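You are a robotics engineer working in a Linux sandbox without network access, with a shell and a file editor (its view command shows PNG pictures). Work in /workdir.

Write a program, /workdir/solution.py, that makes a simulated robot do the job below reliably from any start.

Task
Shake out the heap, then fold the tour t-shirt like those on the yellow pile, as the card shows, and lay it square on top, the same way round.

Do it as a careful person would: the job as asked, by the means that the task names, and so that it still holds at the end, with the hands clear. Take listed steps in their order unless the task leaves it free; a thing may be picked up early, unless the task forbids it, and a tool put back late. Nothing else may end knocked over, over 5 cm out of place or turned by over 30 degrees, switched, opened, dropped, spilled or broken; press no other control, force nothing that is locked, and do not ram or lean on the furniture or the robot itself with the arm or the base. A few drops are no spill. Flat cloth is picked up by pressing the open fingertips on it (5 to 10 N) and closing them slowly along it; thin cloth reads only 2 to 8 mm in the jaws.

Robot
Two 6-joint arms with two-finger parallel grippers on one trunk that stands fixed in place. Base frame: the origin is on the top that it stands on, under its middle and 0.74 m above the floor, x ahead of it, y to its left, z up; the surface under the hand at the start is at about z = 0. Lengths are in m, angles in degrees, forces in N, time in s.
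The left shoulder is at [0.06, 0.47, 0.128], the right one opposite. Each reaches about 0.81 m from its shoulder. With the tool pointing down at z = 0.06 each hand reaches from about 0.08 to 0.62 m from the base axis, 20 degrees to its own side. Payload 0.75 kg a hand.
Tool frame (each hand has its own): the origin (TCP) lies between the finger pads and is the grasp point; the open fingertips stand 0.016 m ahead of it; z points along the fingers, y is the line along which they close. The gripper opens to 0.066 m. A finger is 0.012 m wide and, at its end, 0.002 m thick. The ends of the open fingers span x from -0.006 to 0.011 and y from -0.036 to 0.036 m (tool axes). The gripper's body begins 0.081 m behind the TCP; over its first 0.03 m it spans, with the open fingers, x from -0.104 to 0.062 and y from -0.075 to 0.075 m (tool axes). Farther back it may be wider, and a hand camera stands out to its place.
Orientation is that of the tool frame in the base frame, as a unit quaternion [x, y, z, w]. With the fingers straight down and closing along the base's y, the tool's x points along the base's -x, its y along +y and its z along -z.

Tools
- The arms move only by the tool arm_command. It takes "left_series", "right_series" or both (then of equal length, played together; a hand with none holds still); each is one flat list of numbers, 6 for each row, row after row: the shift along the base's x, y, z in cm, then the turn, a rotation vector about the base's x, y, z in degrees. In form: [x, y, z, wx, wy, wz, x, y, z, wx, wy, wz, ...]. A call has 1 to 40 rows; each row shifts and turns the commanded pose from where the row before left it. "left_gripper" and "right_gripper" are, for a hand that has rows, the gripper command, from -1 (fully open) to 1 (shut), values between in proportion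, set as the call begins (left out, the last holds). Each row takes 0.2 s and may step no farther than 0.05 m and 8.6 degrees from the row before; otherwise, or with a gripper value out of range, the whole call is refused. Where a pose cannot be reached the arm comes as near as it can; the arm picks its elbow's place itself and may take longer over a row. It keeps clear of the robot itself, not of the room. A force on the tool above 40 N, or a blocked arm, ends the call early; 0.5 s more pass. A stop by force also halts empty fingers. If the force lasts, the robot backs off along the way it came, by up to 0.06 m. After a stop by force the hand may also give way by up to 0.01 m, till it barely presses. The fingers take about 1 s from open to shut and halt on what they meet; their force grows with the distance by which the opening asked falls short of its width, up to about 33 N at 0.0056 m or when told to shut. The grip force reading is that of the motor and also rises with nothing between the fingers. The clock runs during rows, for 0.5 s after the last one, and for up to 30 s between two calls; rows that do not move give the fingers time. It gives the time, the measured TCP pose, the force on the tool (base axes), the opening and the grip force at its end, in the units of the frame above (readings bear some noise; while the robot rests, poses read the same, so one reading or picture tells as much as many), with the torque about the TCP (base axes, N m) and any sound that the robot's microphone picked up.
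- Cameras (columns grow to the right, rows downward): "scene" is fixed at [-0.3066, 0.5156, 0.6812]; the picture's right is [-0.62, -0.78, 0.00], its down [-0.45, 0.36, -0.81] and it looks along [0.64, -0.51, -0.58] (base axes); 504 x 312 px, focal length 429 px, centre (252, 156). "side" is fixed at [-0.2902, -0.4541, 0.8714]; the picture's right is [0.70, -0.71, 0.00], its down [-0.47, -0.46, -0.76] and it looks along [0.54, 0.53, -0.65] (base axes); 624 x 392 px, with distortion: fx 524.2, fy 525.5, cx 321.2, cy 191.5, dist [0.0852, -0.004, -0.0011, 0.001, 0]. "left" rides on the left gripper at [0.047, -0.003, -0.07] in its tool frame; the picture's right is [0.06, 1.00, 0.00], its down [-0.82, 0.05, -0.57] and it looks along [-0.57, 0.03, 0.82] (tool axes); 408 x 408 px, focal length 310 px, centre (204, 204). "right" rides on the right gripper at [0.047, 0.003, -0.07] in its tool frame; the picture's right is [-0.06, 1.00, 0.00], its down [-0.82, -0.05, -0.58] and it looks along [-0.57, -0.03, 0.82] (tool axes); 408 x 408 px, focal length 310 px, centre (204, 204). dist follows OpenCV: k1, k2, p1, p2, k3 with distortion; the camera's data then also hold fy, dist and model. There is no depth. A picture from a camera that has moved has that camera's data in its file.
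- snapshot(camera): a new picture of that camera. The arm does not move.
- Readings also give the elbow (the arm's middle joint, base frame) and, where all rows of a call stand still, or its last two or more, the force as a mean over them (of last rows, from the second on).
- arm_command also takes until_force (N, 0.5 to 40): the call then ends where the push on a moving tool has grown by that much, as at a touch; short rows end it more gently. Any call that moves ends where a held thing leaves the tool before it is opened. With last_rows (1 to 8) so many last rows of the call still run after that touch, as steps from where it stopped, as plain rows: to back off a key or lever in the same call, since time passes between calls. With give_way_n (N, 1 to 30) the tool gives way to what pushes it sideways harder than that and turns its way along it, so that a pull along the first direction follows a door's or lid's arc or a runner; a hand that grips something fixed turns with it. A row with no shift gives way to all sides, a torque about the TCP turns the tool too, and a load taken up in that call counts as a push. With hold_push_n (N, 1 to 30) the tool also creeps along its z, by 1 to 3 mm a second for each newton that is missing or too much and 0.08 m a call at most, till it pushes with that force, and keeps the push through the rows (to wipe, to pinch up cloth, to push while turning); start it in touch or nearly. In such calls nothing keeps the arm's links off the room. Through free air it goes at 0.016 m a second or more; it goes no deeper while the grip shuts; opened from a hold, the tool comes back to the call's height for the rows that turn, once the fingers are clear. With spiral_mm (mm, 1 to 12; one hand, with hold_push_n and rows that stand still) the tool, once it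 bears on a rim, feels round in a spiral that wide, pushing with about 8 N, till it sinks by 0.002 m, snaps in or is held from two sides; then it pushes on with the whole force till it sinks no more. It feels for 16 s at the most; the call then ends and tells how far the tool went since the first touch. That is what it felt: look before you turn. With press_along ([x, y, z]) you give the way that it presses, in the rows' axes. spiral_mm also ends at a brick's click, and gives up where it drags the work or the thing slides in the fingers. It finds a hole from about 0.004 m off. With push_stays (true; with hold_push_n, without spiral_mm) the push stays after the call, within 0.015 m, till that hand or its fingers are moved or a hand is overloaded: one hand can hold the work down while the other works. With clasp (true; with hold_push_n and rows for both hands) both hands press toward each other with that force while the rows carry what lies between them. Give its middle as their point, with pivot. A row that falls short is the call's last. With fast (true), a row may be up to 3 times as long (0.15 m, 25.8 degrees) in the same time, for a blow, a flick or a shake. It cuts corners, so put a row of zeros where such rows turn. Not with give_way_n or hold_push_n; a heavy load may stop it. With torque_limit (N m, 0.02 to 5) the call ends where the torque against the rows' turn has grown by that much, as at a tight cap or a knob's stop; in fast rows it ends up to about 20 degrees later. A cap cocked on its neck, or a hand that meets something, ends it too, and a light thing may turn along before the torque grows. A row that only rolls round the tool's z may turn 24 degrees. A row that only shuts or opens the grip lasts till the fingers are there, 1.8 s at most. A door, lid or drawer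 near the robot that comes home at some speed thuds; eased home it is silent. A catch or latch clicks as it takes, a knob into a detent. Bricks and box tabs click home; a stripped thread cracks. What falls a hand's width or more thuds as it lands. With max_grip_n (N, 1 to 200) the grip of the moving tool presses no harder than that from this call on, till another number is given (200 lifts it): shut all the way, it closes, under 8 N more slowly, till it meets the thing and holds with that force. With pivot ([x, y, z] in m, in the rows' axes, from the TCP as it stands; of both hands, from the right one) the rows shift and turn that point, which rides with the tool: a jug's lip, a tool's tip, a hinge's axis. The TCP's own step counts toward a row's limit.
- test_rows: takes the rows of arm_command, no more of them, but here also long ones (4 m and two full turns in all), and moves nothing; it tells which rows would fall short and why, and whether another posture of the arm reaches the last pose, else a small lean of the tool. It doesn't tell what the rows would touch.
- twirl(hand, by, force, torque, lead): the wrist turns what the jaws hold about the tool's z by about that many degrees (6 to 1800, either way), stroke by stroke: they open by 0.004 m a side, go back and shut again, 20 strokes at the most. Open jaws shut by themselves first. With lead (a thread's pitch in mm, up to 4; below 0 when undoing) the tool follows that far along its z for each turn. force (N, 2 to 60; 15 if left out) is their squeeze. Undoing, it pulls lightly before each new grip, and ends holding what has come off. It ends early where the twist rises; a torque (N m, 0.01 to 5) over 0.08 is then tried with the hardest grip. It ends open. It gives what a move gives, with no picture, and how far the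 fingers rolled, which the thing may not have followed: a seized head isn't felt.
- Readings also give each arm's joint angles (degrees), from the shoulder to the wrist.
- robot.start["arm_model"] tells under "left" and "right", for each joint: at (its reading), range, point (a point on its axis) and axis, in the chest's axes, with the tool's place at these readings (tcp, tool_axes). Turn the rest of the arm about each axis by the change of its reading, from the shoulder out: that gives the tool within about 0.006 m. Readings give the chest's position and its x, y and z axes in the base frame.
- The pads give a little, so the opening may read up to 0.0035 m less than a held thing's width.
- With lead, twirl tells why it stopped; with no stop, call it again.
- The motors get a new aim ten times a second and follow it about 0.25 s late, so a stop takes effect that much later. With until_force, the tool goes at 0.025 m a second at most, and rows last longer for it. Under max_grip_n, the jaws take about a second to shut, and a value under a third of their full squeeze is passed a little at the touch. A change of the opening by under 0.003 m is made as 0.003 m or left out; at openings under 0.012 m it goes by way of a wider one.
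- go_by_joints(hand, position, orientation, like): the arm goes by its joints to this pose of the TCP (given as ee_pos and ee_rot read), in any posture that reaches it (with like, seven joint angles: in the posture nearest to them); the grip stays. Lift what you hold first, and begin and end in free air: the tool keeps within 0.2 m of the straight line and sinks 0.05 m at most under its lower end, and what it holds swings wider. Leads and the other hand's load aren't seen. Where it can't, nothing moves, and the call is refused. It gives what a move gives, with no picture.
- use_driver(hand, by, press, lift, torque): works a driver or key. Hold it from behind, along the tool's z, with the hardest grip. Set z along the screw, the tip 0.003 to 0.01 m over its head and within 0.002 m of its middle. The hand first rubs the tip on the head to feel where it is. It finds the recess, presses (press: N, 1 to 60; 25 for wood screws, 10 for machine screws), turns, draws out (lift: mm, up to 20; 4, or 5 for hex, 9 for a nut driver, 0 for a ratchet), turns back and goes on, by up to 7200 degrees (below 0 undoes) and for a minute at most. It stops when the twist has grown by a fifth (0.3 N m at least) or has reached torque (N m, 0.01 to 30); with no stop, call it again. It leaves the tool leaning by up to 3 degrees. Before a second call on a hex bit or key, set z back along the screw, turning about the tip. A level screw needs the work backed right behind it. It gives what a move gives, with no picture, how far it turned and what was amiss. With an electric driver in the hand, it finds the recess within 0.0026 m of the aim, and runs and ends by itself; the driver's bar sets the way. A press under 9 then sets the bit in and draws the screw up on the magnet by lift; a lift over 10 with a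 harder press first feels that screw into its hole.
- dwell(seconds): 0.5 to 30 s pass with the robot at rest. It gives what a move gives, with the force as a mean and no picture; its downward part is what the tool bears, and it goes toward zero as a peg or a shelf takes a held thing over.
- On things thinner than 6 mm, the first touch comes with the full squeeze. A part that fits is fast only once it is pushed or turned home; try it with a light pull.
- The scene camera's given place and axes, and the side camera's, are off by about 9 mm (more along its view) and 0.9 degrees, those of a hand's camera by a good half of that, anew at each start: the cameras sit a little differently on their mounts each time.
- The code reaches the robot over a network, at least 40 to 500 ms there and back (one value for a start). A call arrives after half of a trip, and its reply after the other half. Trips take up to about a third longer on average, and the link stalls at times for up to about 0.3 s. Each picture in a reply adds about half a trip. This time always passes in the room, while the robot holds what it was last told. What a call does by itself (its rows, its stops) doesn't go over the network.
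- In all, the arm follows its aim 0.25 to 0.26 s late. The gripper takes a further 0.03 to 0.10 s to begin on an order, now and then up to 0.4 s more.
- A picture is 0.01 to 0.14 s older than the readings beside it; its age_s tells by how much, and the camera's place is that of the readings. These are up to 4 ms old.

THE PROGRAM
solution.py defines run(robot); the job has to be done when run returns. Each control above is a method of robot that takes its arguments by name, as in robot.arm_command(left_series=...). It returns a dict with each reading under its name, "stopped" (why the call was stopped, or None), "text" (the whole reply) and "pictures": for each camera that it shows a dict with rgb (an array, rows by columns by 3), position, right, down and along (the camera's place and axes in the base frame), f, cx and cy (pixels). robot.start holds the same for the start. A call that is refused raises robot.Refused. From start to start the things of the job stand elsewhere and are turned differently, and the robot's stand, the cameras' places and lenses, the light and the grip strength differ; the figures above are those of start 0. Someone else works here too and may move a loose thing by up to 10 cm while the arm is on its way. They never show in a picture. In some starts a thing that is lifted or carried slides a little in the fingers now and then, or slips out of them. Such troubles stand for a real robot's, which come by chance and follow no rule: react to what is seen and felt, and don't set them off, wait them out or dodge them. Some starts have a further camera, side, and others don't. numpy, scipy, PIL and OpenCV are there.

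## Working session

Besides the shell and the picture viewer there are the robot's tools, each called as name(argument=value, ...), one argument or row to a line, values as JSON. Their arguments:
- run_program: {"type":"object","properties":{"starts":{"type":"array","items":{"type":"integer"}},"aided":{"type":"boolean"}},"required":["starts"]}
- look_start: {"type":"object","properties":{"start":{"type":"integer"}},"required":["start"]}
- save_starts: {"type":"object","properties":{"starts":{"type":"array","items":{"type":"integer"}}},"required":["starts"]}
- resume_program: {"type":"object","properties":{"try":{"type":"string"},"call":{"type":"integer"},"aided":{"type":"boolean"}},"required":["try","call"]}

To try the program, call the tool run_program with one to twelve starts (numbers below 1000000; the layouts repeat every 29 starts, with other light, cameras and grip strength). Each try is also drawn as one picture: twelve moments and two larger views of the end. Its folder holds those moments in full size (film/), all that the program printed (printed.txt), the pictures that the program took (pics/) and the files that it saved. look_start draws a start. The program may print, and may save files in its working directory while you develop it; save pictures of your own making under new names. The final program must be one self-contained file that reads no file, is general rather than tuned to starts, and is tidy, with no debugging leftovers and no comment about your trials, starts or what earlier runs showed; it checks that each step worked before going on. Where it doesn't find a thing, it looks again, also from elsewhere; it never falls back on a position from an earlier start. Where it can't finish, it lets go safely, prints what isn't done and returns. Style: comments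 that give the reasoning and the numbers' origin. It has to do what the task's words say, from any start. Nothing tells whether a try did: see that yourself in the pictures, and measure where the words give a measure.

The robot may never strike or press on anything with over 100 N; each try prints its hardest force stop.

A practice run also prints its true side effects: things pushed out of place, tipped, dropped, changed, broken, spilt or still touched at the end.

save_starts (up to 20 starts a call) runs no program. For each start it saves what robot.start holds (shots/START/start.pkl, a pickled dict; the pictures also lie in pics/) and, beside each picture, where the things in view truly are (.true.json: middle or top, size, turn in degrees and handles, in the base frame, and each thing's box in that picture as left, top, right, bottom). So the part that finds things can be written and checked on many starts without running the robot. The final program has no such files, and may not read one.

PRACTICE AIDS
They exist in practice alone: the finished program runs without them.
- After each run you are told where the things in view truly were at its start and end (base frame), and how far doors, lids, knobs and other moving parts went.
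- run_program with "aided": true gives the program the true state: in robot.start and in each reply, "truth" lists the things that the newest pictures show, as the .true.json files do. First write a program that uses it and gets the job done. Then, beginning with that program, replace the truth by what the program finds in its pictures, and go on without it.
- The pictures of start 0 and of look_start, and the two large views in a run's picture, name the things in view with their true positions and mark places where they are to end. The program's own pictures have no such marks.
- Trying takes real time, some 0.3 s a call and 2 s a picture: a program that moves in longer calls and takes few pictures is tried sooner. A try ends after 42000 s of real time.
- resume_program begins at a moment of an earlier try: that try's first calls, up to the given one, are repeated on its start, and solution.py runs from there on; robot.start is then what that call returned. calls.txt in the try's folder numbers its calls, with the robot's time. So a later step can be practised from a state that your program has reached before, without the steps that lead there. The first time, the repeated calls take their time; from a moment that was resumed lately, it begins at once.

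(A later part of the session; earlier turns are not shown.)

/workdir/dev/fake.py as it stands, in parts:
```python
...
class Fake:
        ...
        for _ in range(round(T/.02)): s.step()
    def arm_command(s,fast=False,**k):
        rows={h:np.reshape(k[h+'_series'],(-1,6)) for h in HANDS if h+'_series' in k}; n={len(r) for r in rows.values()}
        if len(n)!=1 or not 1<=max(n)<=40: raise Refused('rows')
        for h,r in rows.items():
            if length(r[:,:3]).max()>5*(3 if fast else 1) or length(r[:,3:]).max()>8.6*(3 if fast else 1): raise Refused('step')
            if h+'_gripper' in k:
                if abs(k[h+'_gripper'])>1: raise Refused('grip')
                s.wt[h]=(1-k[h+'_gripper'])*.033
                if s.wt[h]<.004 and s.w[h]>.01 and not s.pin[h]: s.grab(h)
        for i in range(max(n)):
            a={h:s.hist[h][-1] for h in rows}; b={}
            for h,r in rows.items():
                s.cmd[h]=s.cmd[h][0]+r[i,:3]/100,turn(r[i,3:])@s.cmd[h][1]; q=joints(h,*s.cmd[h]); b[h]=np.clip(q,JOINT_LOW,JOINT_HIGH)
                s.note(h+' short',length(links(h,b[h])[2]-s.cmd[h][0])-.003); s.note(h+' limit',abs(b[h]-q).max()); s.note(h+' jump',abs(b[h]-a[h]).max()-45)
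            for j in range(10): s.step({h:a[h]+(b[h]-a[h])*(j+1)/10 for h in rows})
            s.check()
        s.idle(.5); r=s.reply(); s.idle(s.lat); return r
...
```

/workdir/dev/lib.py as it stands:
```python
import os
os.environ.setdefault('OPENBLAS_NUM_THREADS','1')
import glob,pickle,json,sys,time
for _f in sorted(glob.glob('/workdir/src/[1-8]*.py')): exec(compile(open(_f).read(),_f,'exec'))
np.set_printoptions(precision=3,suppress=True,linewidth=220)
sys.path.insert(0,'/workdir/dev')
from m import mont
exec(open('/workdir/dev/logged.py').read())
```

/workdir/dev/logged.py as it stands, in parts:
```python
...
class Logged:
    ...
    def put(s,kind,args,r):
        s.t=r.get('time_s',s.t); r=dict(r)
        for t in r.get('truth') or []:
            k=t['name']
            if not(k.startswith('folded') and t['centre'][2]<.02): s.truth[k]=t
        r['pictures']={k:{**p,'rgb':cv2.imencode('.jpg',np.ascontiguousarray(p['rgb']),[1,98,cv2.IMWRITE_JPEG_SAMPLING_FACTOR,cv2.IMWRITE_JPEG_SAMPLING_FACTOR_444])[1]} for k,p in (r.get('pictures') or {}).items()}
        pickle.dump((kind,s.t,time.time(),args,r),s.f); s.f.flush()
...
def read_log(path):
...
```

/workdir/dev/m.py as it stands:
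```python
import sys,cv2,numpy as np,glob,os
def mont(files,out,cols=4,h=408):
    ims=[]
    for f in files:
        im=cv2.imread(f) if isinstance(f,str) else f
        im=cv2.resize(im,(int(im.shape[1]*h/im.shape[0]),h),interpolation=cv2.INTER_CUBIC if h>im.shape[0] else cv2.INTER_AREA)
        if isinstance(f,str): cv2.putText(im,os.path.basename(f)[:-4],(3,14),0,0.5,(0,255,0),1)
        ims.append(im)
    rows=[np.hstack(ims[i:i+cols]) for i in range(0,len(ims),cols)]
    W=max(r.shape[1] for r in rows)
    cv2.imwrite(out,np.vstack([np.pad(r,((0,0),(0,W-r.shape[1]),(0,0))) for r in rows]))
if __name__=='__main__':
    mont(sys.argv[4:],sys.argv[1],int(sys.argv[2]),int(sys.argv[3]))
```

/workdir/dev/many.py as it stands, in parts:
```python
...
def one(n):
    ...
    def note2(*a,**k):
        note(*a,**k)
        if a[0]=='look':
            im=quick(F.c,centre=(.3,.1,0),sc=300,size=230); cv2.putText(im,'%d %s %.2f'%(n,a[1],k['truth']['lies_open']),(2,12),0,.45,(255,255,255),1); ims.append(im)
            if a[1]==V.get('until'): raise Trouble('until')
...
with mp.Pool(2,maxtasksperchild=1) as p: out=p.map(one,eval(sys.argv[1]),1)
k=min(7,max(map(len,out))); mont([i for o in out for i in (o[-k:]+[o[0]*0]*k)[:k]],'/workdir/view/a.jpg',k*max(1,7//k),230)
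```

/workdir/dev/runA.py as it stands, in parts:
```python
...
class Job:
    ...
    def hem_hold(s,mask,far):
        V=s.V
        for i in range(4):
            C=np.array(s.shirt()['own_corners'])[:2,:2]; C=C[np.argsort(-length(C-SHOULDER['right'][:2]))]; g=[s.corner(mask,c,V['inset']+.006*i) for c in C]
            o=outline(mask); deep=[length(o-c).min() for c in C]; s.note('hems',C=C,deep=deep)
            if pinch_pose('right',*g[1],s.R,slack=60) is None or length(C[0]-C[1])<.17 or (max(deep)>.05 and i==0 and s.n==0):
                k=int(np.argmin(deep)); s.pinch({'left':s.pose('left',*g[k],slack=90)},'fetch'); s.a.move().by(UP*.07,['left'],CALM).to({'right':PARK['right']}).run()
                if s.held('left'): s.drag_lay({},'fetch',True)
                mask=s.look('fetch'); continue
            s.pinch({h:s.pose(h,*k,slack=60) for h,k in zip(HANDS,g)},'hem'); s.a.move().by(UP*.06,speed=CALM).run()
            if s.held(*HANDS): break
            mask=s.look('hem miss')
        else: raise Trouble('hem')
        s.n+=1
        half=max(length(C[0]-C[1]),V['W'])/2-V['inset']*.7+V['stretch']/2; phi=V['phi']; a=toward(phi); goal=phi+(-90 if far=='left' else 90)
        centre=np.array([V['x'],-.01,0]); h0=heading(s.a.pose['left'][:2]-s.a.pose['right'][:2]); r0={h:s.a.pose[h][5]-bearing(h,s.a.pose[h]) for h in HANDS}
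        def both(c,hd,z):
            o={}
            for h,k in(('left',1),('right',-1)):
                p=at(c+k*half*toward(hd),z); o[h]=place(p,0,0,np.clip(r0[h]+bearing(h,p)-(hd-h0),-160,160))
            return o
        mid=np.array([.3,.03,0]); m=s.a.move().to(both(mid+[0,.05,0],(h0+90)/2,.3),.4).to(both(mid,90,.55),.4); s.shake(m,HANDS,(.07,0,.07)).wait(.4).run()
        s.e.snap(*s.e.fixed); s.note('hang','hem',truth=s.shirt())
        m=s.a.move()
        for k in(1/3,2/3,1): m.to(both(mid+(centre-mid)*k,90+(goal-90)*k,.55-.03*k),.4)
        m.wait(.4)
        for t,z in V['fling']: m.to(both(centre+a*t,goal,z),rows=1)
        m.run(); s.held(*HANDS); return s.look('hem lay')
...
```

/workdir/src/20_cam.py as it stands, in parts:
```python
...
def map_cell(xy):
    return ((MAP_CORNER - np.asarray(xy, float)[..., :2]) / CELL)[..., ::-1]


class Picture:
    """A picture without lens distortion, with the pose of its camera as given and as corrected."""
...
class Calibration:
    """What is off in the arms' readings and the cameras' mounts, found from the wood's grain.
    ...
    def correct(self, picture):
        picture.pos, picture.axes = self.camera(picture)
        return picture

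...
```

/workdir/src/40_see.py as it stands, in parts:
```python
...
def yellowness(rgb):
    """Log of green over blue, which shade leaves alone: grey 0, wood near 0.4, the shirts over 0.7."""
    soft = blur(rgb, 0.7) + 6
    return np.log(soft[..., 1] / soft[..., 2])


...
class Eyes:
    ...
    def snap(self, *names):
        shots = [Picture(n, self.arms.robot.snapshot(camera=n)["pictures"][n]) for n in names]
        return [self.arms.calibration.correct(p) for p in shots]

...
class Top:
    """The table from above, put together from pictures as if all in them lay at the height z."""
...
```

run_program(
  starts=[0,28,21,11,8,18,3,1,2,4,5,6],
  aided=true,
)

```text
start 0: the program ran to its end; ended at 109 s after 77 calls; force stops 0; side effects: none; picture: runs/007_start0/film.png
truly, at the start (base frame, m): tour t-shirt middle [0.127, 0.139, 0.035], its own corners (two of the hem, then the upper outer ends) [[0.102, 0.199, 0.001], [0.149, 0.148, 0.001], [0.115, 0.033, 0.002], [0.087, 0.115, 0.001]], the middle of its top edge [0.106, 0.124, 0.078], 17% lying open; orange patch plug middle [0.278, -0.539, 0.007], turned 11.0 degrees; orange patch plug middle [0.242, -0.539, 0.007], turned 172.0 degrees; red patch plug middle [0.203, -0.539, 0.007], turned 8.0 degrees; orange patch lead middle [0.26, -0.65, 0.003]; folding card middle [0.556, -0.136, 0.133], turned -95.0 degrees; folded tour t-shirt middle [0.061, -0.228, 0.031], turned -74.0 degrees
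truly, at the end (base frame, m): tour t-shirt middle [0.347, 0.028, 0.015], its own corners (two of the hem, then the upper outer ends) [[0.195, 0.216, 0.002], [0.139, 0.0, 0.002], [0.443, 0.044, 0.038], [0.498, 0.116, 0.007]], the middle of its top edge [0.425, 0.012, 0.005], 44% lying open

start 28: the program ran to its end; ended at 112 s after 75 calls; force stops 0; side effects: none; picture: runs/007_start28/film.png
truly, at the start (base frame, m): tour t-shirt middle [0.177, 0.189, 0.035], its own corners (two of the hem, then the upper outer ends) [[0.152, 0.249, 0.001], [0.199, 0.198, 0.001], [0.165, 0.083, 0.002], [0.137, 0.165, 0.001]], the middle of its top edge [0.156, 0.174, 0.078], 17% lying open; orange patch plug middle [0.328, -0.489, 0.007], turned 11.0 degrees; orange patch plug middle [0.292, -0.489, 0.007], turned 172.0 degrees; red patch plug middle [0.253, -0.489, 0.007], turned 8.0 degrees; orange patch lead middle [0.31, -0.6, 0.003]; red patch plug middle [0.217, -0.489, 0.007], turned 155.0 degrees; red patch lead middle [0.235, -0.6, 0.003]; folded tour t-shirt middle [0.158, -0.17, 0.031], turned -89.0 degrees; folded tour t-shirt middle [0.153, -0.176, 0.01], turned -92.0 degrees; folding card middle [0.594, -0.083, 0.133], turned -90.0 degrees
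truly, at the end (base frame, m): tour t-shirt middle [0.437, 0.034, 0.022], its own corners (two of the hem, then the upper outer ends) [[0.399, -0.049, 0.017], [0.388, 0.109, 0.004], [0.418, 0.023, 0.001], [0.504, 0.138, 0.001]], the middle of its top edge [0.395, 0.172, 0.015], 24% lying open

start 21: the program ran to its end; ended at 117 s after 69 calls; force stops 1, the hardest at 40 N; side effects: none; picture: runs/007_start21/film.png
truly, at the start (base frame, m): tour t-shirt middle [0.177, 0.139, 0.035], its own corners (two of the hem, then the upper outer ends) [[0.152, 0.199, 0.001], [0.199, 0.148, 0.001], [0.165, 0.033, 0.002], [0.137, 0.115, 0.001]], the middle of its top edge [0.156, 0.124, 0.078], 17% lying open; orange patch plug middle [0.328, -0.539, 0.007], turned 11.0 degrees; orange patch plug middle [0.292, -0.539, 0.007], turned 172.0 degrees; red patch plug middle [0.253, -0.539, 0.007], turned 8.0 degrees; red patch plug middle [0.217, -0.539, 0.007], turned 155.0 degrees; orange patch lead middle [0.31, -0.65, 0.003]; red patch lead middle [0.235, -0.65, 0.003]; folded tour t-shirt middle [0.128, -0.231, 0.031], turned -80.0 degrees; folded tour t-shirt middle [0.124, -0.238, 0.01], turned -82.0 degrees; folding card middle [0.625, -0.137, 0.133], turned -88.0 degrees
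truly, at the end (base frame, m): tour t-shirt middle [0.221, 0.077, 0.016], its own corners (two of the hem, then the upper outer ends) [[0.428, -0.092, 0.002], [0.217, 0.088, 0.01], [0.219, 0.253, 0.006], [0.277, 0.185, 0.001]], the middle of its top edge [0.244, 0.204, 0.004], 31% lying open

start 11: the program ran to its end; ended at 110 s after 75 calls; force stops 0; side effects: none; picture: runs/007_start11/film.png
truly, at the start (base frame, m): tour t-shirt middle [0.177, 0.139, 0.035], its own corners (two of the hem, then the upper outer ends) [[0.152, 0.199, 0.001], [0.199, 0.148, 0.001], [0.165, 0.033, 0.002], [0.137, 0.115, 0.001]], the middle of its top edge [0.156, 0.124, 0.078], 17% lying open; orange patch plug middle [0.328, -0.539, 0.007], turned 11.0 degrees; orange patch plug middle [0.292, -0.539, 0.007], turned 172.0 degrees; red patch plug middle [0.253, -0.539, 0.007], turned 8.0 degrees; red patch plug middle [0.217, -0.539, 0.007], turned 155.0 degrees; orange patch lead middle [0.31, -0.65, 0.003]; red patch lead middle [0.235, -0.65, 0.003]; folded tour t-shirt middle [0.177, -0.208, 0.031], turned -76.0 degrees; folded tour t-shirt middle [0.173, -0.215, 0.01], turned -79.0 degrees; folding card middle [0.61, -0.1, 0.133], turned -98.0 degrees
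truly, at the end (base frame, m): tour t-shirt middle [0.396, -0.016, 0.021], its own corners (two of the hem, then the upper outer ends) [[0.386, -0.074, 0.041], [0.18, 0.0, 0.002], [0.401, -0.048, 0.008], [0.476, 0.036, 0.001]], the middle of its top edge [0.423, 0.017, 0.002], 24% lying open

start 8: the program ran to its end; ended at 116 s after 69 calls; force stops 0; side effects: none; picture: runs/007_start8/film.png
truly, at the start (base frame, m): tour t-shirt middle [0.177, 0.189, 0.035], its own corners (two of the hem, then the upper outer ends) [[0.152, 0.249, 0.001], [0.199, 0.198, 0.001], [0.165, 0.083, 0.002], [0.137, 0.165, 0.001]], the middle of its top edge [0.156, 0.174, 0.078], 17% lying open; orange patch plug middle [0.328, -0.489, 0.007], turned 11.0 degrees; orange patch plug middle [0.292, -0.489, 0.007], turned 172.0 degrees; red patch plug middle [0.253, -0.489, 0.007], turned 8.0 degrees; orange patch lead middle [0.31, -0.6, 0.003]; red patch plug middle [0.217, -0.489, 0.007], turned 155.0 degrees; red patch lead middle [0.235, -0.6, 0.003]; folded tour t-shirt middle [0.16, -0.22, 0.031], turned -79.0 degrees; folded tour t-shirt middle [0.155, -0.226, 0.01], turned -82.0 degrees
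truly, at the end (base frame, m): tour t-shirt middle [0.21, 0.049, 0.015], its own corners (two of the hem, then the upper outer ends) [[0.428, -0.046, 0.013], [0.167, -0.047, 0.043], [0.198, 0.268, 0.001], [0.153, 0.063, 0.001]], the middle of its top edge [0.17, 0.124, 0.05], 32% lying open

start 18: the program ran to its end; ended at 124 s after 78 calls; force stops 0; side effects: none; picture: runs/007_start18/film.png
truly, at the start (base frame, m): tour t-shirt middle [0.186, 0.163, 0.036], its own corners (two of the hem, then the upper outer ends) [[0.259, 0.159, 0.003], [0.174, 0.142, 0.02], [0.17, 0.264, 0.001], [0.24, 0.086, 0.001]], the middle of its top edge [0.093, 0.211, 0.003], 17% lying open; orange patch plug middle [0.328, -0.489, 0.007], turned 11.0 degrees; orange patch plug middle [0.292, -0.489, 0.007], turned 172.0 degrees; red patch plug middle [0.253, -0.489, 0.007], turned 8.0 degrees; orange patch lead middle [0.31, -0.6, 0.003]; red patch plug middle [0.217, -0.489, 0.007], turned 155.0 degrees; red patch lead middle [0.235, -0.6, 0.003]; folded tour t-shirt middle [0.14, -0.222, 0.031], turned -77.0 degrees; folded tour t-shirt middle [0.136, -0.229, 0.01], turned -79.0 degrees
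truly, at the end (base frame, m): tour t-shirt middle [0.331, 0.028, 0.023], its own corners (two of the hem, then the upper outer ends) [[0.297, -0.035, 0.032], [0.359, 0.186, 0.012], [0.421, 0.043, 0.001], [0.295, 0.137, 0.001]], the middle of its top edge [0.373, 0.084, 0.017], 19% lying open

start 3: the program ran to its end; ended at 114 s after 63 calls; force stops 1, the hardest at 40 N; side effects: tour tee is still touched; picture: runs/007_start3/film.png
truly, at the start (base frame, m): tour t-shirt middle [0.194, 0.177, 0.036], its own corners (two of the hem, then the upper outer ends) [[0.121, 0.181, 0.003], [0.206, 0.198, 0.02], [0.21, 0.076, 0.001], [0.14, 0.254, 0.001]], the middle of its top edge [0.287, 0.129, 0.003], 17% lying open; orange patch plug middle [0.328, -0.489, 0.007], turned 11.0 degrees; orange patch plug middle [0.292, -0.489, 0.007], turned 172.0 degrees; red patch plug middle [0.253, -0.489, 0.007], turned 8.0 degrees; orange patch lead middle [0.31, -0.6, 0.003]; red patch plug middle [0.217, -0.489, 0.007], turned 155.0 degrees; red patch lead middle [0.235, -0.6, 0.003]; folded tour t-shirt middle [0.153, -0.239, 0.031], turned -97.0 degrees; folded tour t-shirt middle [0.147, -0.244, 0.01], turned -99.0 degrees
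truly, at the end (base frame, m): tour t-shirt middle [0.226, 0.058, 0.011], its own corners (two of the hem, then the upper outer ends) [[0.159, 0.12, 0.012], [0.153, -0.046, 0.017], [0.163, 0.152, 0.001], [0.411, -0.005, 0.043]], the middle of its top edge [0.364, 0.179, 0.003], 48% lying open; folding card middle [0.632, -0.092, 0.133], turned -87.0 degrees; folded tour t-shirt middle [0.153, -0.239, 0.031], turned -97.0 degrees; folded tour t-shirt middle [0.147, -0.244, 0.01], turned -99.0 degrees

start 1: the program ran to its end; ended at 114 s after 64 calls; force stops 0; side effects: none; picture: runs/007_start1/film.png
truly, at the start (base frame, m): tour t-shirt middle [0.186, 0.163, 0.036], its own corners (two of the hem, then the upper outer ends) [[0.259, 0.159, 0.003], [0.174, 0.142, 0.02], [0.17, 0.264, 0.001], [0.24, 0.086, 0.001]], the middle of its top edge [0.093, 0.211, 0.003], 17% lying open; orange patch plug middle [0.328, -0.489, 0.007], turned 11.0 degrees; orange patch plug middle [0.292, -0.489, 0.007], turned 172.0 degrees; red patch plug middle [0.253, -0.489, 0.007], turned 8.0 degrees; orange patch lead middle [0.31, -0.6, 0.003]; red patch plug middle [0.217, -0.489, 0.007], turned 155.0 degrees; red patch lead middle [0.235, -0.6, 0.003]; folded tour t-shirt middle [0.168, -0.239, 0.031], turned -118.0 degrees; folded tour t-shirt middle [0.16, -0.242, 0.01], turned -121.0 degrees
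truly, at the end (base frame, m): tour t-shirt middle [0.398, 0.03, 0.019], its own corners (two of the hem, then the upper outer ends) [[0.125, -0.01, 0.011], [0.412, -0.024, 0.019], [0.444, 0.075, 0.001], [0.461, 0.017, 0.01]], the middle of its top edge [0.503, 0.102, 0.002], 23% lying open

start 2: the program ran to its end; ended at 111 s after 73 calls; force stops 0; side effects: none; picture: runs/007_start2/film.png
truly, at the start (base frame, m): tour t-shirt middle [0.186, 0.163, 0.036], its own corners (two of the hem, then the upper outer ends) [[0.259, 0.159, 0.003], [0.174, 0.142, 0.02], [0.17, 0.264, 0.001], [0.24, 0.086, 0.001]], the middle of its top edge [0.093, 0.211, 0.003], 17% lying open; orange patch plug middle [0.328, -0.489, 0.007], turned 11.0 degrees; orange patch plug middle [0.292, -0.489, 0.007], turned 172.0 degrees; red patch plug middle [0.253, -0.489, 0.007], turned 8.0 degrees; orange patch lead middle [0.31, -0.6, 0.003]; red patch plug middle [0.217, -0.489, 0.007], turned 155.0 degrees; red patch lead middle [0.235, -0.6, 0.003]; folded tour t-shirt middle [0.12, -0.251, 0.031], turned -95.0 degrees; folded tour t-shirt middle [0.114, -0.257, 0.01], turned -98.0 degrees; folding card middle [0.629, -0.109, 0.133], turned -87.0 degrees
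truly, at the end (base frame, m): tour t-shirt middle [0.337, 0.037, 0.023], its own corners (two of the hem, then the upper outer ends) [[0.289, -0.084, 0.002], [0.345, -0.03, 0.014], [0.293, 0.032, 0.001], [0.31, 0.093, 0.001]], the middle of its top edge [0.302, 0.168, 0.005], 23% lying open

start 4: the program ran to its end; ended at 138 s after 69 calls; force stops 0; side effects: none; picture: runs/007_start4/film.png
truly, at the start (base frame, m): tour t-shirt middle [0.203, 0.151, 0.035], its own corners (two of the hem, then the upper outer ends) [[0.228, 0.091, 0.001], [0.181, 0.142, 0.001], [0.215, 0.257, 0.002], [0.243, 0.175, 0.001]], the middle of its top edge [0.224, 0.166, 0.078], 17% lying open; orange patch plug middle [0.328, -0.489, 0.007], turned 11.0 degrees; orange patch plug middle [0.292, -0.489, 0.007], turned 172.0 degrees; red patch plug middle [0.253, -0.489, 0.007], turned 8.0 degrees; orange patch lead middle [0.31, -0.6, 0.003]; red patch plug middle [0.217, -0.489, 0.007], turned 155.0 degrees; red patch lead middle [0.235, -0.6, 0.003]; folded tour t-shirt middle [0.156, -0.243, 0.031], turned -81.0 degrees; folded tour t-shirt middle [0.152, -0.25, 0.01], turned -84.0 degrees
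truly, at the end (base frame, m): tour t-shirt middle [0.388, 0.025, 0.015], its own corners (two of the hem, then the upper outer ends) [[0.203, 0.06, 0.007], [0.429, -0.033, 0.052], [0.489, 0.23, 0.012], [0.422, -0.021, 0.001]], the middle of its top edge [0.477, 0.106, 0.026], 33% lying open

start 5: the program ran to its end; ended at 82 s after 52 calls; force stops 0; side effects: tour tee is still touched; picture: runs/007_start5/film.png
truly, at the start (base frame, m): tour t-shirt middle [0.194, 0.127, 0.036], its own corners (two of the hem, then the upper outer ends) [[0.121, 0.131, 0.003], [0.206, 0.148, 0.02], [0.21, 0.026, 0.001], [0.14, 0.204, 0.001]], the middle of its top edge [0.287, 0.079, 0.003], 17% lying open; orange patch plug middle [0.328, -0.539, 0.007], turned 11.0 degrees; orange patch plug middle [0.292, -0.539, 0.007], turned 172.0 degrees; red patch plug middle [0.253, -0.539, 0.007], turned 8.0 degrees; red patch plug middle [0.217, -0.539, 0.007], turned 155.0 degrees; orange patch lead middle [0.31, -0.65, 0.003]; red patch lead middle [0.235, -0.65, 0.003]; folded tour t-shirt middle [0.115, -0.21, 0.031], turned -75.0 degrees; folded tour t-shirt middle [0.111, -0.217, 0.01], turned -78.0 degrees
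truly, at the end (base frame, m): tour t-shirt middle [0.29, 0.046, 0.013], its own corners (two of the hem, then the upper outer ends) [[0.199, -0.034, 0.032], [0.469, -0.061, 0.001], [0.383, 0.219, 0.001], [0.121, -0.011, 0.001]], the middle of its top edge [0.149, 0.115, 0.006], 49% lying open; folding card middle [0.604, -0.032, 0.133], turned -82.0 degrees; folded tour t-shirt middle [0.115, -0.21, 0.031], turned -75.0 degrees; folded tour t-shirt middle [0.111, -0.217, 0.01], turned -78.0 degrees
solution.py:719: RuntimeWarning: Mean of empty slice.
  near=mask&(length(GRID-t)<.055); d=unit(GRID[near].mean(0)-t); return t+d*inset,heading(d)+90
  ret = um.true_divide(

start 6: the program ran to its end; ended at 120 s after 70 calls; force stops 0; side effects: none; picture: runs/007_start6/film.png
truly, at the start (base frame, m): tour t-shirt middle [0.194, 0.177, 0.036], its own corners (two of the hem, then the upper outer ends) [[0.121, 0.181, 0.003], [0.206, 0.198, 0.02], [0.21, 0.076, 0.001], [0.14, 0.254, 0.001]], the middle of its top edge [0.287, 0.129, 0.003], 17% lying open; orange patch plug middle [0.328, -0.489, 0.007], turned 11.0 degrees; orange patch plug middle [0.292, -0.489, 0.007], turned 172.0 degrees; red patch plug middle [0.253, -0.489, 0.007], turned 8.0 degrees; orange patch lead middle [0.31, -0.6, 0.003]; red patch plug middle [0.217, -0.489, 0.007], turned 155.0 degrees; red patch lead middle [0.235, -0.6, 0.003]; folded tour t-shirt middle [0.164, -0.195, 0.031], turned -83.0 degrees; folded tour t-shirt middle [0.159, -0.202, 0.01], turned -85.0 degrees
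truly, at the end (base frame, m): tour t-shirt middle [0.334, 0.023, 0.012], its own corners (two of the hem, then the upper outer ends) [[0.376, -0.096, 0.031], [0.133, -0.04, 0.023], [0.438, 0.042, 0.014], [0.392, 0.237, 0.003]], the middle of its top edge [0.485, 0.016, 0.002], 39% lying open
```

```bash
cd /workdir; ls runs/007_start0 runs/007_start0/film; du -sh runs/007_*; cat > dev/rl.py <<'E'
from lib import *
def L(n,r='007'): return read_log(f'/workdir/runs/{r}_start{n}/log.pkl')
if __name__=='__main__':
  for n in eval(sys.argv[2]):
    G=L(n,sys.argv[1]); print('==',n,'wall %.0f min'%((G[-1][2]-G[0][2])/60),'sim',G[-1][1]); o=[]
    for k,t,w,a,r in G:
        if k!='note': continue
        if a[0]=='cal': o.append('cal%s'%str(r['fit']))
        if a[0]=='pinch': o.append('%.0f:P[%s %s]'%(t,a[1],' '.join('%s%.1fmm/%.0fN'%(h[0],r['w'][h]*1e3,r['f0'][h][2]) for h in r['w'])))
        if a[0]=='held': o.append('h(%s)'%','.join('%.1f'%(v*1e3) for v in r['w'].values())+(' STOP' if r['stop'] else ''))
        if a[0]=='look': o.append('L[%s %.2f]'%(a[1],r['truth']['lies_open']))
        if a[0]=='error': o.append(r['text'].strip().split('\n')[-1])
    print(*o)
E
cd dev; python3 rl.py 007 "[0,28,21,11,8,18,3,1,2,4,5,6]"
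```

```text
runs/007_start0:
calls.txt
film
film.png
log.pkl
pics
printed.txt
solution.py

runs/007_start0/film:
00_0s.png
01_10s.png
02_23s.png
03_23s.png
04_36s.png
05_49s.png
06_64s.png
07_73s.png
08_84s.png
09_92s.png
10_99s.png
11_109s.png
22M	runs/007_start0
19M	runs/007_start1
21M	runs/007_start11
21M	runs/007_start18
19M	runs/007_start2
21M	runs/007_start21
21M	runs/007_start28
18M	runs/007_start3
21M	runs/007_start4
17M	runs/007_start5
20M	runs/007_start6
18M	runs/007_start8
== 0 wall 53 min sim 109.1
cal(1671, 0.00027267052816968895) 19:P[heap l4.7mm/2N] h(4.3) h(4.0) L[lay1 0.26] 36:P[tip1 l4.0mm/11N] h(4.0) h(3.7) h(3.4) L[lay2 0.43] 52:P[tip2 r4.3mm/12N] h(4.0) h(3.4,4.0) L[diagonal 0.49] 67:P[hem l8.1mm/12N r4.0mm/11N] h(8.1,4.0) h(6.8,4.0) L[hem lay 0.24] 92:P[hem l7.7mm/14N r4.0mm/12N] h(7.4,4.0) h(6.5,3.7) L[hem lay 0.44] <run_path>.Trouble: not flat
== 28 wall 47 min sim 111.8
cal(1570, 0.00026403242737251475) 19:P[heap l6.7mm/2N] h(6.5) h(6.2) L[lay1 0.30] 37:P[tip1 l4.1mm/2N] h(4.1) h(3.5) h(3.5) L[lay2 0.40] 53:P[tip2 r3.5mm/12N] h(3.5) h(3.5,3.5) L[diagonal 0.50] 73:P[fetch l6.5mm/12N] h(6.5) h(4.9) h(4.9) L[fetch 0.43] 98:P[hem l9.2mm/9N r5.1mm/11N] h(8.9,4.6) h(7.8,0.0) L[hem lay 0.24] <run_path>.Trouble: not flat
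== 21 wall 50 min sim 116.6
cal(1463, 0.0002986391595245978) 23:P[heap l6.8mm/2N] h(6.5) h(6.4) L[lay1 0.37] 41:P[tip1 l4.6mm/14N] h(4.4) h(4.3) h(4.4) L[lay2 0.35] 58:P[tip2 r6.4mm/13N] h(6.1) h(4.4,6.1) L[diagonal 0.33] 80:P[fetch l6.2mm/3N] h(6.2) h(6.1) h(4.0) L[fetch 0.39] 101:P[hem l8.1mm/15N r4.8mm/5N] h(7.8,4.8) h(5.7,4.4) L[hem lay 0.31] <run_path>.Trouble: not flat
== 11 wall 50 min sim 109.9
cal(1498, 0.00027782472411790054) 23:P[heap l6.5mm/2N] h(6.1) h(6.1) L[lay1 0.28] 42:P[tip1 l5.3mm/8N] h(3.4) h(3.0) h(3.4) L[lay2 0.38] 57:P[tip2 r2.3mm/5N] h(2.3) h(3.4,2.3) L[diagonal 0.54] 75:P[fetch l6.5mm/12N] h(6.1) h(6.1) h(4.9) L[fetch 0.33] 95:P[hem l19.0mm/20N r4.6mm/4N] h(18.2,4.6) h(14.1,4.6) L[hem lay 0.24] <run_path>.Trouble: not flat
== 8 wall 51 min sim 115.9
cal(1384, 0.00032954957569031145) 20:P[heap l10.5mm/2N] h(9.9) h(10.2) L[lay1 0.20] 39:P[tip1 l6.6mm/13N] h(6.5) h(6.3) h(6.1) L[lay2 0.36] 56:P[tip2 r4.4mm/8N] h(4.4) h(6.1,4.4) L[diagonal 0.41] 76:P[fetch l6.0mm/1N] h(5.1) h(4.9) h(4.4) L[fetch 0.27] 98:P[hem l7.7mm/16N r4.9mm/9N] h(7.1,4.8) h(6.6,4.1) L[hem lay 0.32] <run_path>.Trouble: not flat
== 18 wall 59 min sim 123.1
cal(1650, 0.0002696527604449753) 21:P[heap l8.2mm/3N] h(7.8) h(7.7) L[lay1 0.25] 39:P[fetch l8.3mm/14N] h(8.2) h(7.7) h(7.3) L[fetch 0.19] 60:P[fetch l12.1mm/18N] h(11.2) h(10.7) h(10.4) L[fetch 0.25] 82:P[fetch l7.5mm/18N] h(7.1) h(7.0) h(7.0) L[fetch 0.22] 105:P[fetch l12.4mm/16N] h(11.2) h(9.7) h(9.4) L[fetch 0.19] <run_path>.Trouble: hem
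== 3 wall 55 min sim 112.8
cal(1722, 0.0002899564389014791) 22:P[heap l11.2mm/3N] h(10.6) h(9.9) L[lay1 0.24] 44:P[fetch l6.1mm/20N] h(4.9) h(4.7) h(4.3) L[fetch 0.19] 70:P[fetch l7.9mm/15N] h(7.6) h(6.8) h(6.5) L[fetch 0.20] 96:P[hem l6.7mm/22N r7.9mm/7N] h(6.5,7.7) h(5.8,4.7) L[hem lay 0.48] <run_path>.Trouble: not flat
== 1 wall 54 min sim 113.0
cal(1399, 0.0002771036809029335) 22:P[heap l7.8mm/5N] h(7.0) h(6.7) L[lay1 0.26] 46:P[fetch l7.0mm/18N] h(5.2) h(4.8) h(4.4) L[fetch 0.41] 68:P[hem l8.1mm/18N r4.1mm/11N] h(7.4,4.1) h(7.0,3.7) L[hem lay 0.31] 94:P[hem l9.6mm/14N r4.1mm/8N] h(8.9,4.1) h(7.8,3.7) L[hem lay 0.23] <run_path>.Trouble: not flat
== 2 wall 55 min sim 110.9
cal(1705, 0.00023990364700869597) 24:P[heap l6.7mm/2N] h(6.0) h(6.0) L[lay1 0.25] 40:P[fetch l10.5mm/19N] h(10.3) h(9.7) h(9.5) L[fetch 0.23] 57:P[fetch l10.7mm/12N] h(10.5) h(9.7) h(9.0) L[fetch 0.23] 76:P[fetch l13.0mm/13N] h(12.7) h(11.8) h(11.2) L[fetch 0.24] 96:P[fetch l12.0mm/12N] h(11.8) h(11.0) h(10.5) L[fetch 0.23] <run_path>.Trouble: hem
== 4 wall 52 min sim 137.0
cal(1542, 0.0003454374932050739) 29:P[heap l8.1mm/2N] h(7.4) h(6.7) L[lay1 0.28] 52:P[tip1 l5.2mm/10N] h(4.8) h(4.8) h(4.4) L[lay2 0.37] 70:P[tip2 r4.4mm/9N] h(4.1) h(4.8,4.1) L[diagonal 0.53] 89:P[fetch l3.3mm/14N] h(3.3) h(3.3) h(3.3) L[fetch 0.37] 117:P[hem l7.0mm/20N r5.9mm/11N] h(6.7,5.6) h(5.2,3.0) L[hem lay 0.33] <run_path>.Trouble: not flat
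== 5 wall 39 min sim 80.9
cal(1606, 0.0002517404402685628) 23:P[heap l7.7mm/2N] h(7.0) h(6.5) L[lay1 0.24] 41:P[fetch l8.5mm/25N] h(8.0) h(7.7) h(7.7) L[fetch 0.35] 65:P[hem l6.5mm/16N r8.3mm/12N] h(6.3,8.0) h(4.5,8.0) L[hem lay 0.49] <run_path>.Trouble: reach left [nan nan]
== 6 wall 52 min sim 119.6
cal(1414, 0.0003472299199355714) 22:P[heap l10.3mm/3N] h(9.1) h(8.6) L[lay1 0.24] 44:P[tip1 l3.6mm/7N] h(3.6) h(3.4) h(3.4) L[lay2 0.36] 59:P[tip2 r4.3mm/11N] h(4.3) h(3.1,4.3) L[diagonal 0.49] 78:P[hem l4.6mm/11N r7.7mm/12N] h(4.6,7.4) h(4.3,5.0) L[hem lay 0.35] 102:P[hem l8.4mm/15N r6.7mm/10N] h(7.9,6.5) h(7.0,3.8) L[hem lay 0.39] <run_path>.Trouble: not flat
```

```bash
cd /workdir/dev; cat m.py; cat > sheet.py <<'E'
# sheet.py round start [cams] : all pictures after the survey
from rl import *
r,n=sys.argv[1],int(sys.argv[2]); G=L(n,r); cams=sys.argv[3].split(',') if len(sys.argv)>3 else None; ims=[]; on=False
for k,t,w,a,rep in G:
    if k=='note' and a[0]=='cal': on=True
    if on and k=='snapshot' and (not cams or a['camera'] in cams):
        im=rep['pictures'][a['camera']]['rgb'][...,::-1].copy(); cv2.putText(im,'%s %.0f'%(a['camera'],t),(4,20),0,.7,(255,255,255),2); ims.append(im)
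print(len(ims)); mont(ims,'/workdir/view/a.jpg',int(sys.argv[4]) if len(sys.argv)>4 else 6,int(sys.argv[5]) if len(sys.argv)>5 else 330)
E
python3 sheet.py 007 0
```

```text
import sys,cv2,numpy as np,glob,os
def mont(files,out,cols=4,h=408):
    ims=[]
    for f in files:
        im=cv2.imread(f) if isinstance(f,str) else f
        im=cv2.resize(im,(int(im.shape[1]*h/im.shape[0]),h),interpolation=cv2.INTER_CUBIC if h>im.shape[0] else cv2.INTER_AREA)
        if isinstance(f,str): cv2.putText(im,os.path.basename(f)[:-4],(3,14),0,0.5,(0,255,0),1)
        ims.append(im)
    rows=[np.hstack(ims[i:i+cols]) for i in range(0,len(ims),cols)]
    W=max(r.shape[1] for r in rows)
    cv2.imwrite(out,np.vstack([np.pad(r,((0,0),(0,W-r.shape[1]),(0,0))) for r in rows]))
if __name__=='__main__':
    mont(sys.argv[4:],sys.argv[1],int(sys.argv[2]),int(sys.argv[3]))
30
```

View /workdir/view/a.jpg

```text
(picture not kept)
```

View /workdir/runs/007_start0/film.png

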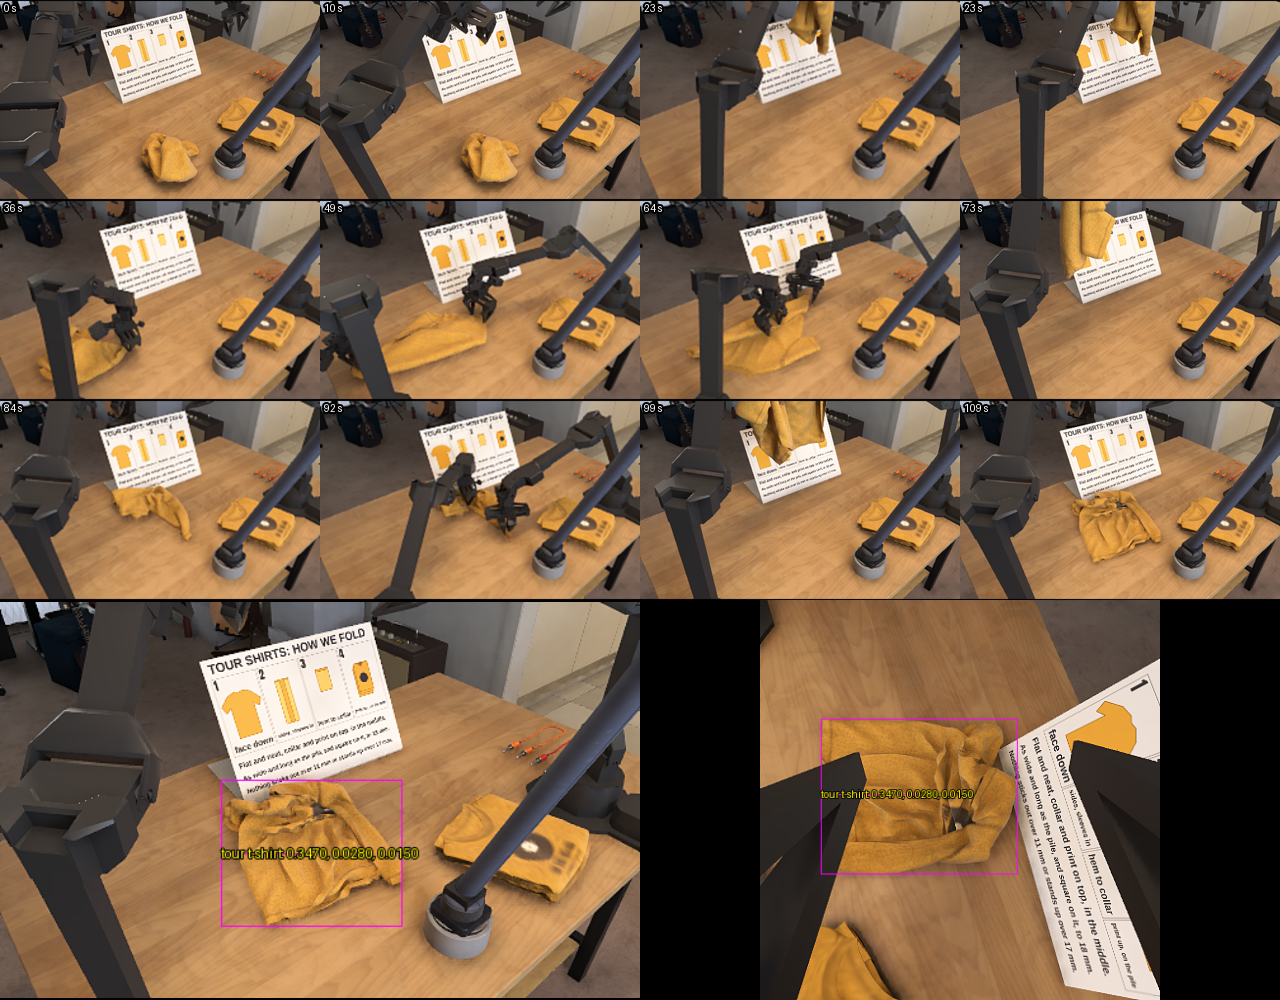

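```bash
cd /workdir/dev; cat > tops.py <<'E'
from rl import *
def looks(n,r):
    G=L(n,r); C=Calibration(['left','right','scene','side']); out=[]; P=[]
    for k,t,w,a,rep in G:
        if k=='note' and a[0]=='cal': C.errors=rep['errors']; wood=rep['wood']
        if k=='arm_command': P=[]
        if k=='snapshot': P.append(C.correct(Picture(a['camera'],rep['pictures'][a['camera']])))
        if k=='note' and a[0] in('look','hang'): out.append((a,t,list(P),rep.get('truth'),wood))
    return out
def topim(P,wood,tr,txt,box=(90,360,90,440)):
    T=Top([(p,yellowness(p.rgb)-wood[p.name]) for p in P],.005); im=T.rgb[...,::-1].clip(0,255).astype(np.uint8).copy()
    if tr:
        for i,c in enumerate(tr['own_corners']+[tr['neck']]): cv2.circle(im,tuple(map_cell(c).round().astype(int).tolist()),3,[(0,0,255),(255,0,255),(255,0,0),(255,255,0),(255,255,255)][i],-1 if c[2]<.004 else 1)
    im=im[box[0]:box[1],box[2]:box[3]].copy(); cv2.putText(im,txt,(3,14),0,.5,(255,255,255),1); return im
if __name__=='__main__':
    rows=[]
    for n in eval(sys.argv[2]):
        rows.append([topim(P,w,tr,'%d %s %.2f'%(n,a[1],tr['lies_open'] if tr else 0)) for a,t,P,tr,w in looks(n,sys.argv[1]) if a[0]=='look'])
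    k=max(map(len,rows)); mont([i for r in rows for i in (r+[r[0]*0]*k)[:k]],'/workdir/view/a.jpg',k,270)
E
python3 tops.py 007 "[0,28,21,11,8,4,6]"; cp ../view/a.jpg ../view/b.jpg;  python3 tops.py 007 "[18,3,1,2,5]"
```

```text
(no output)
```

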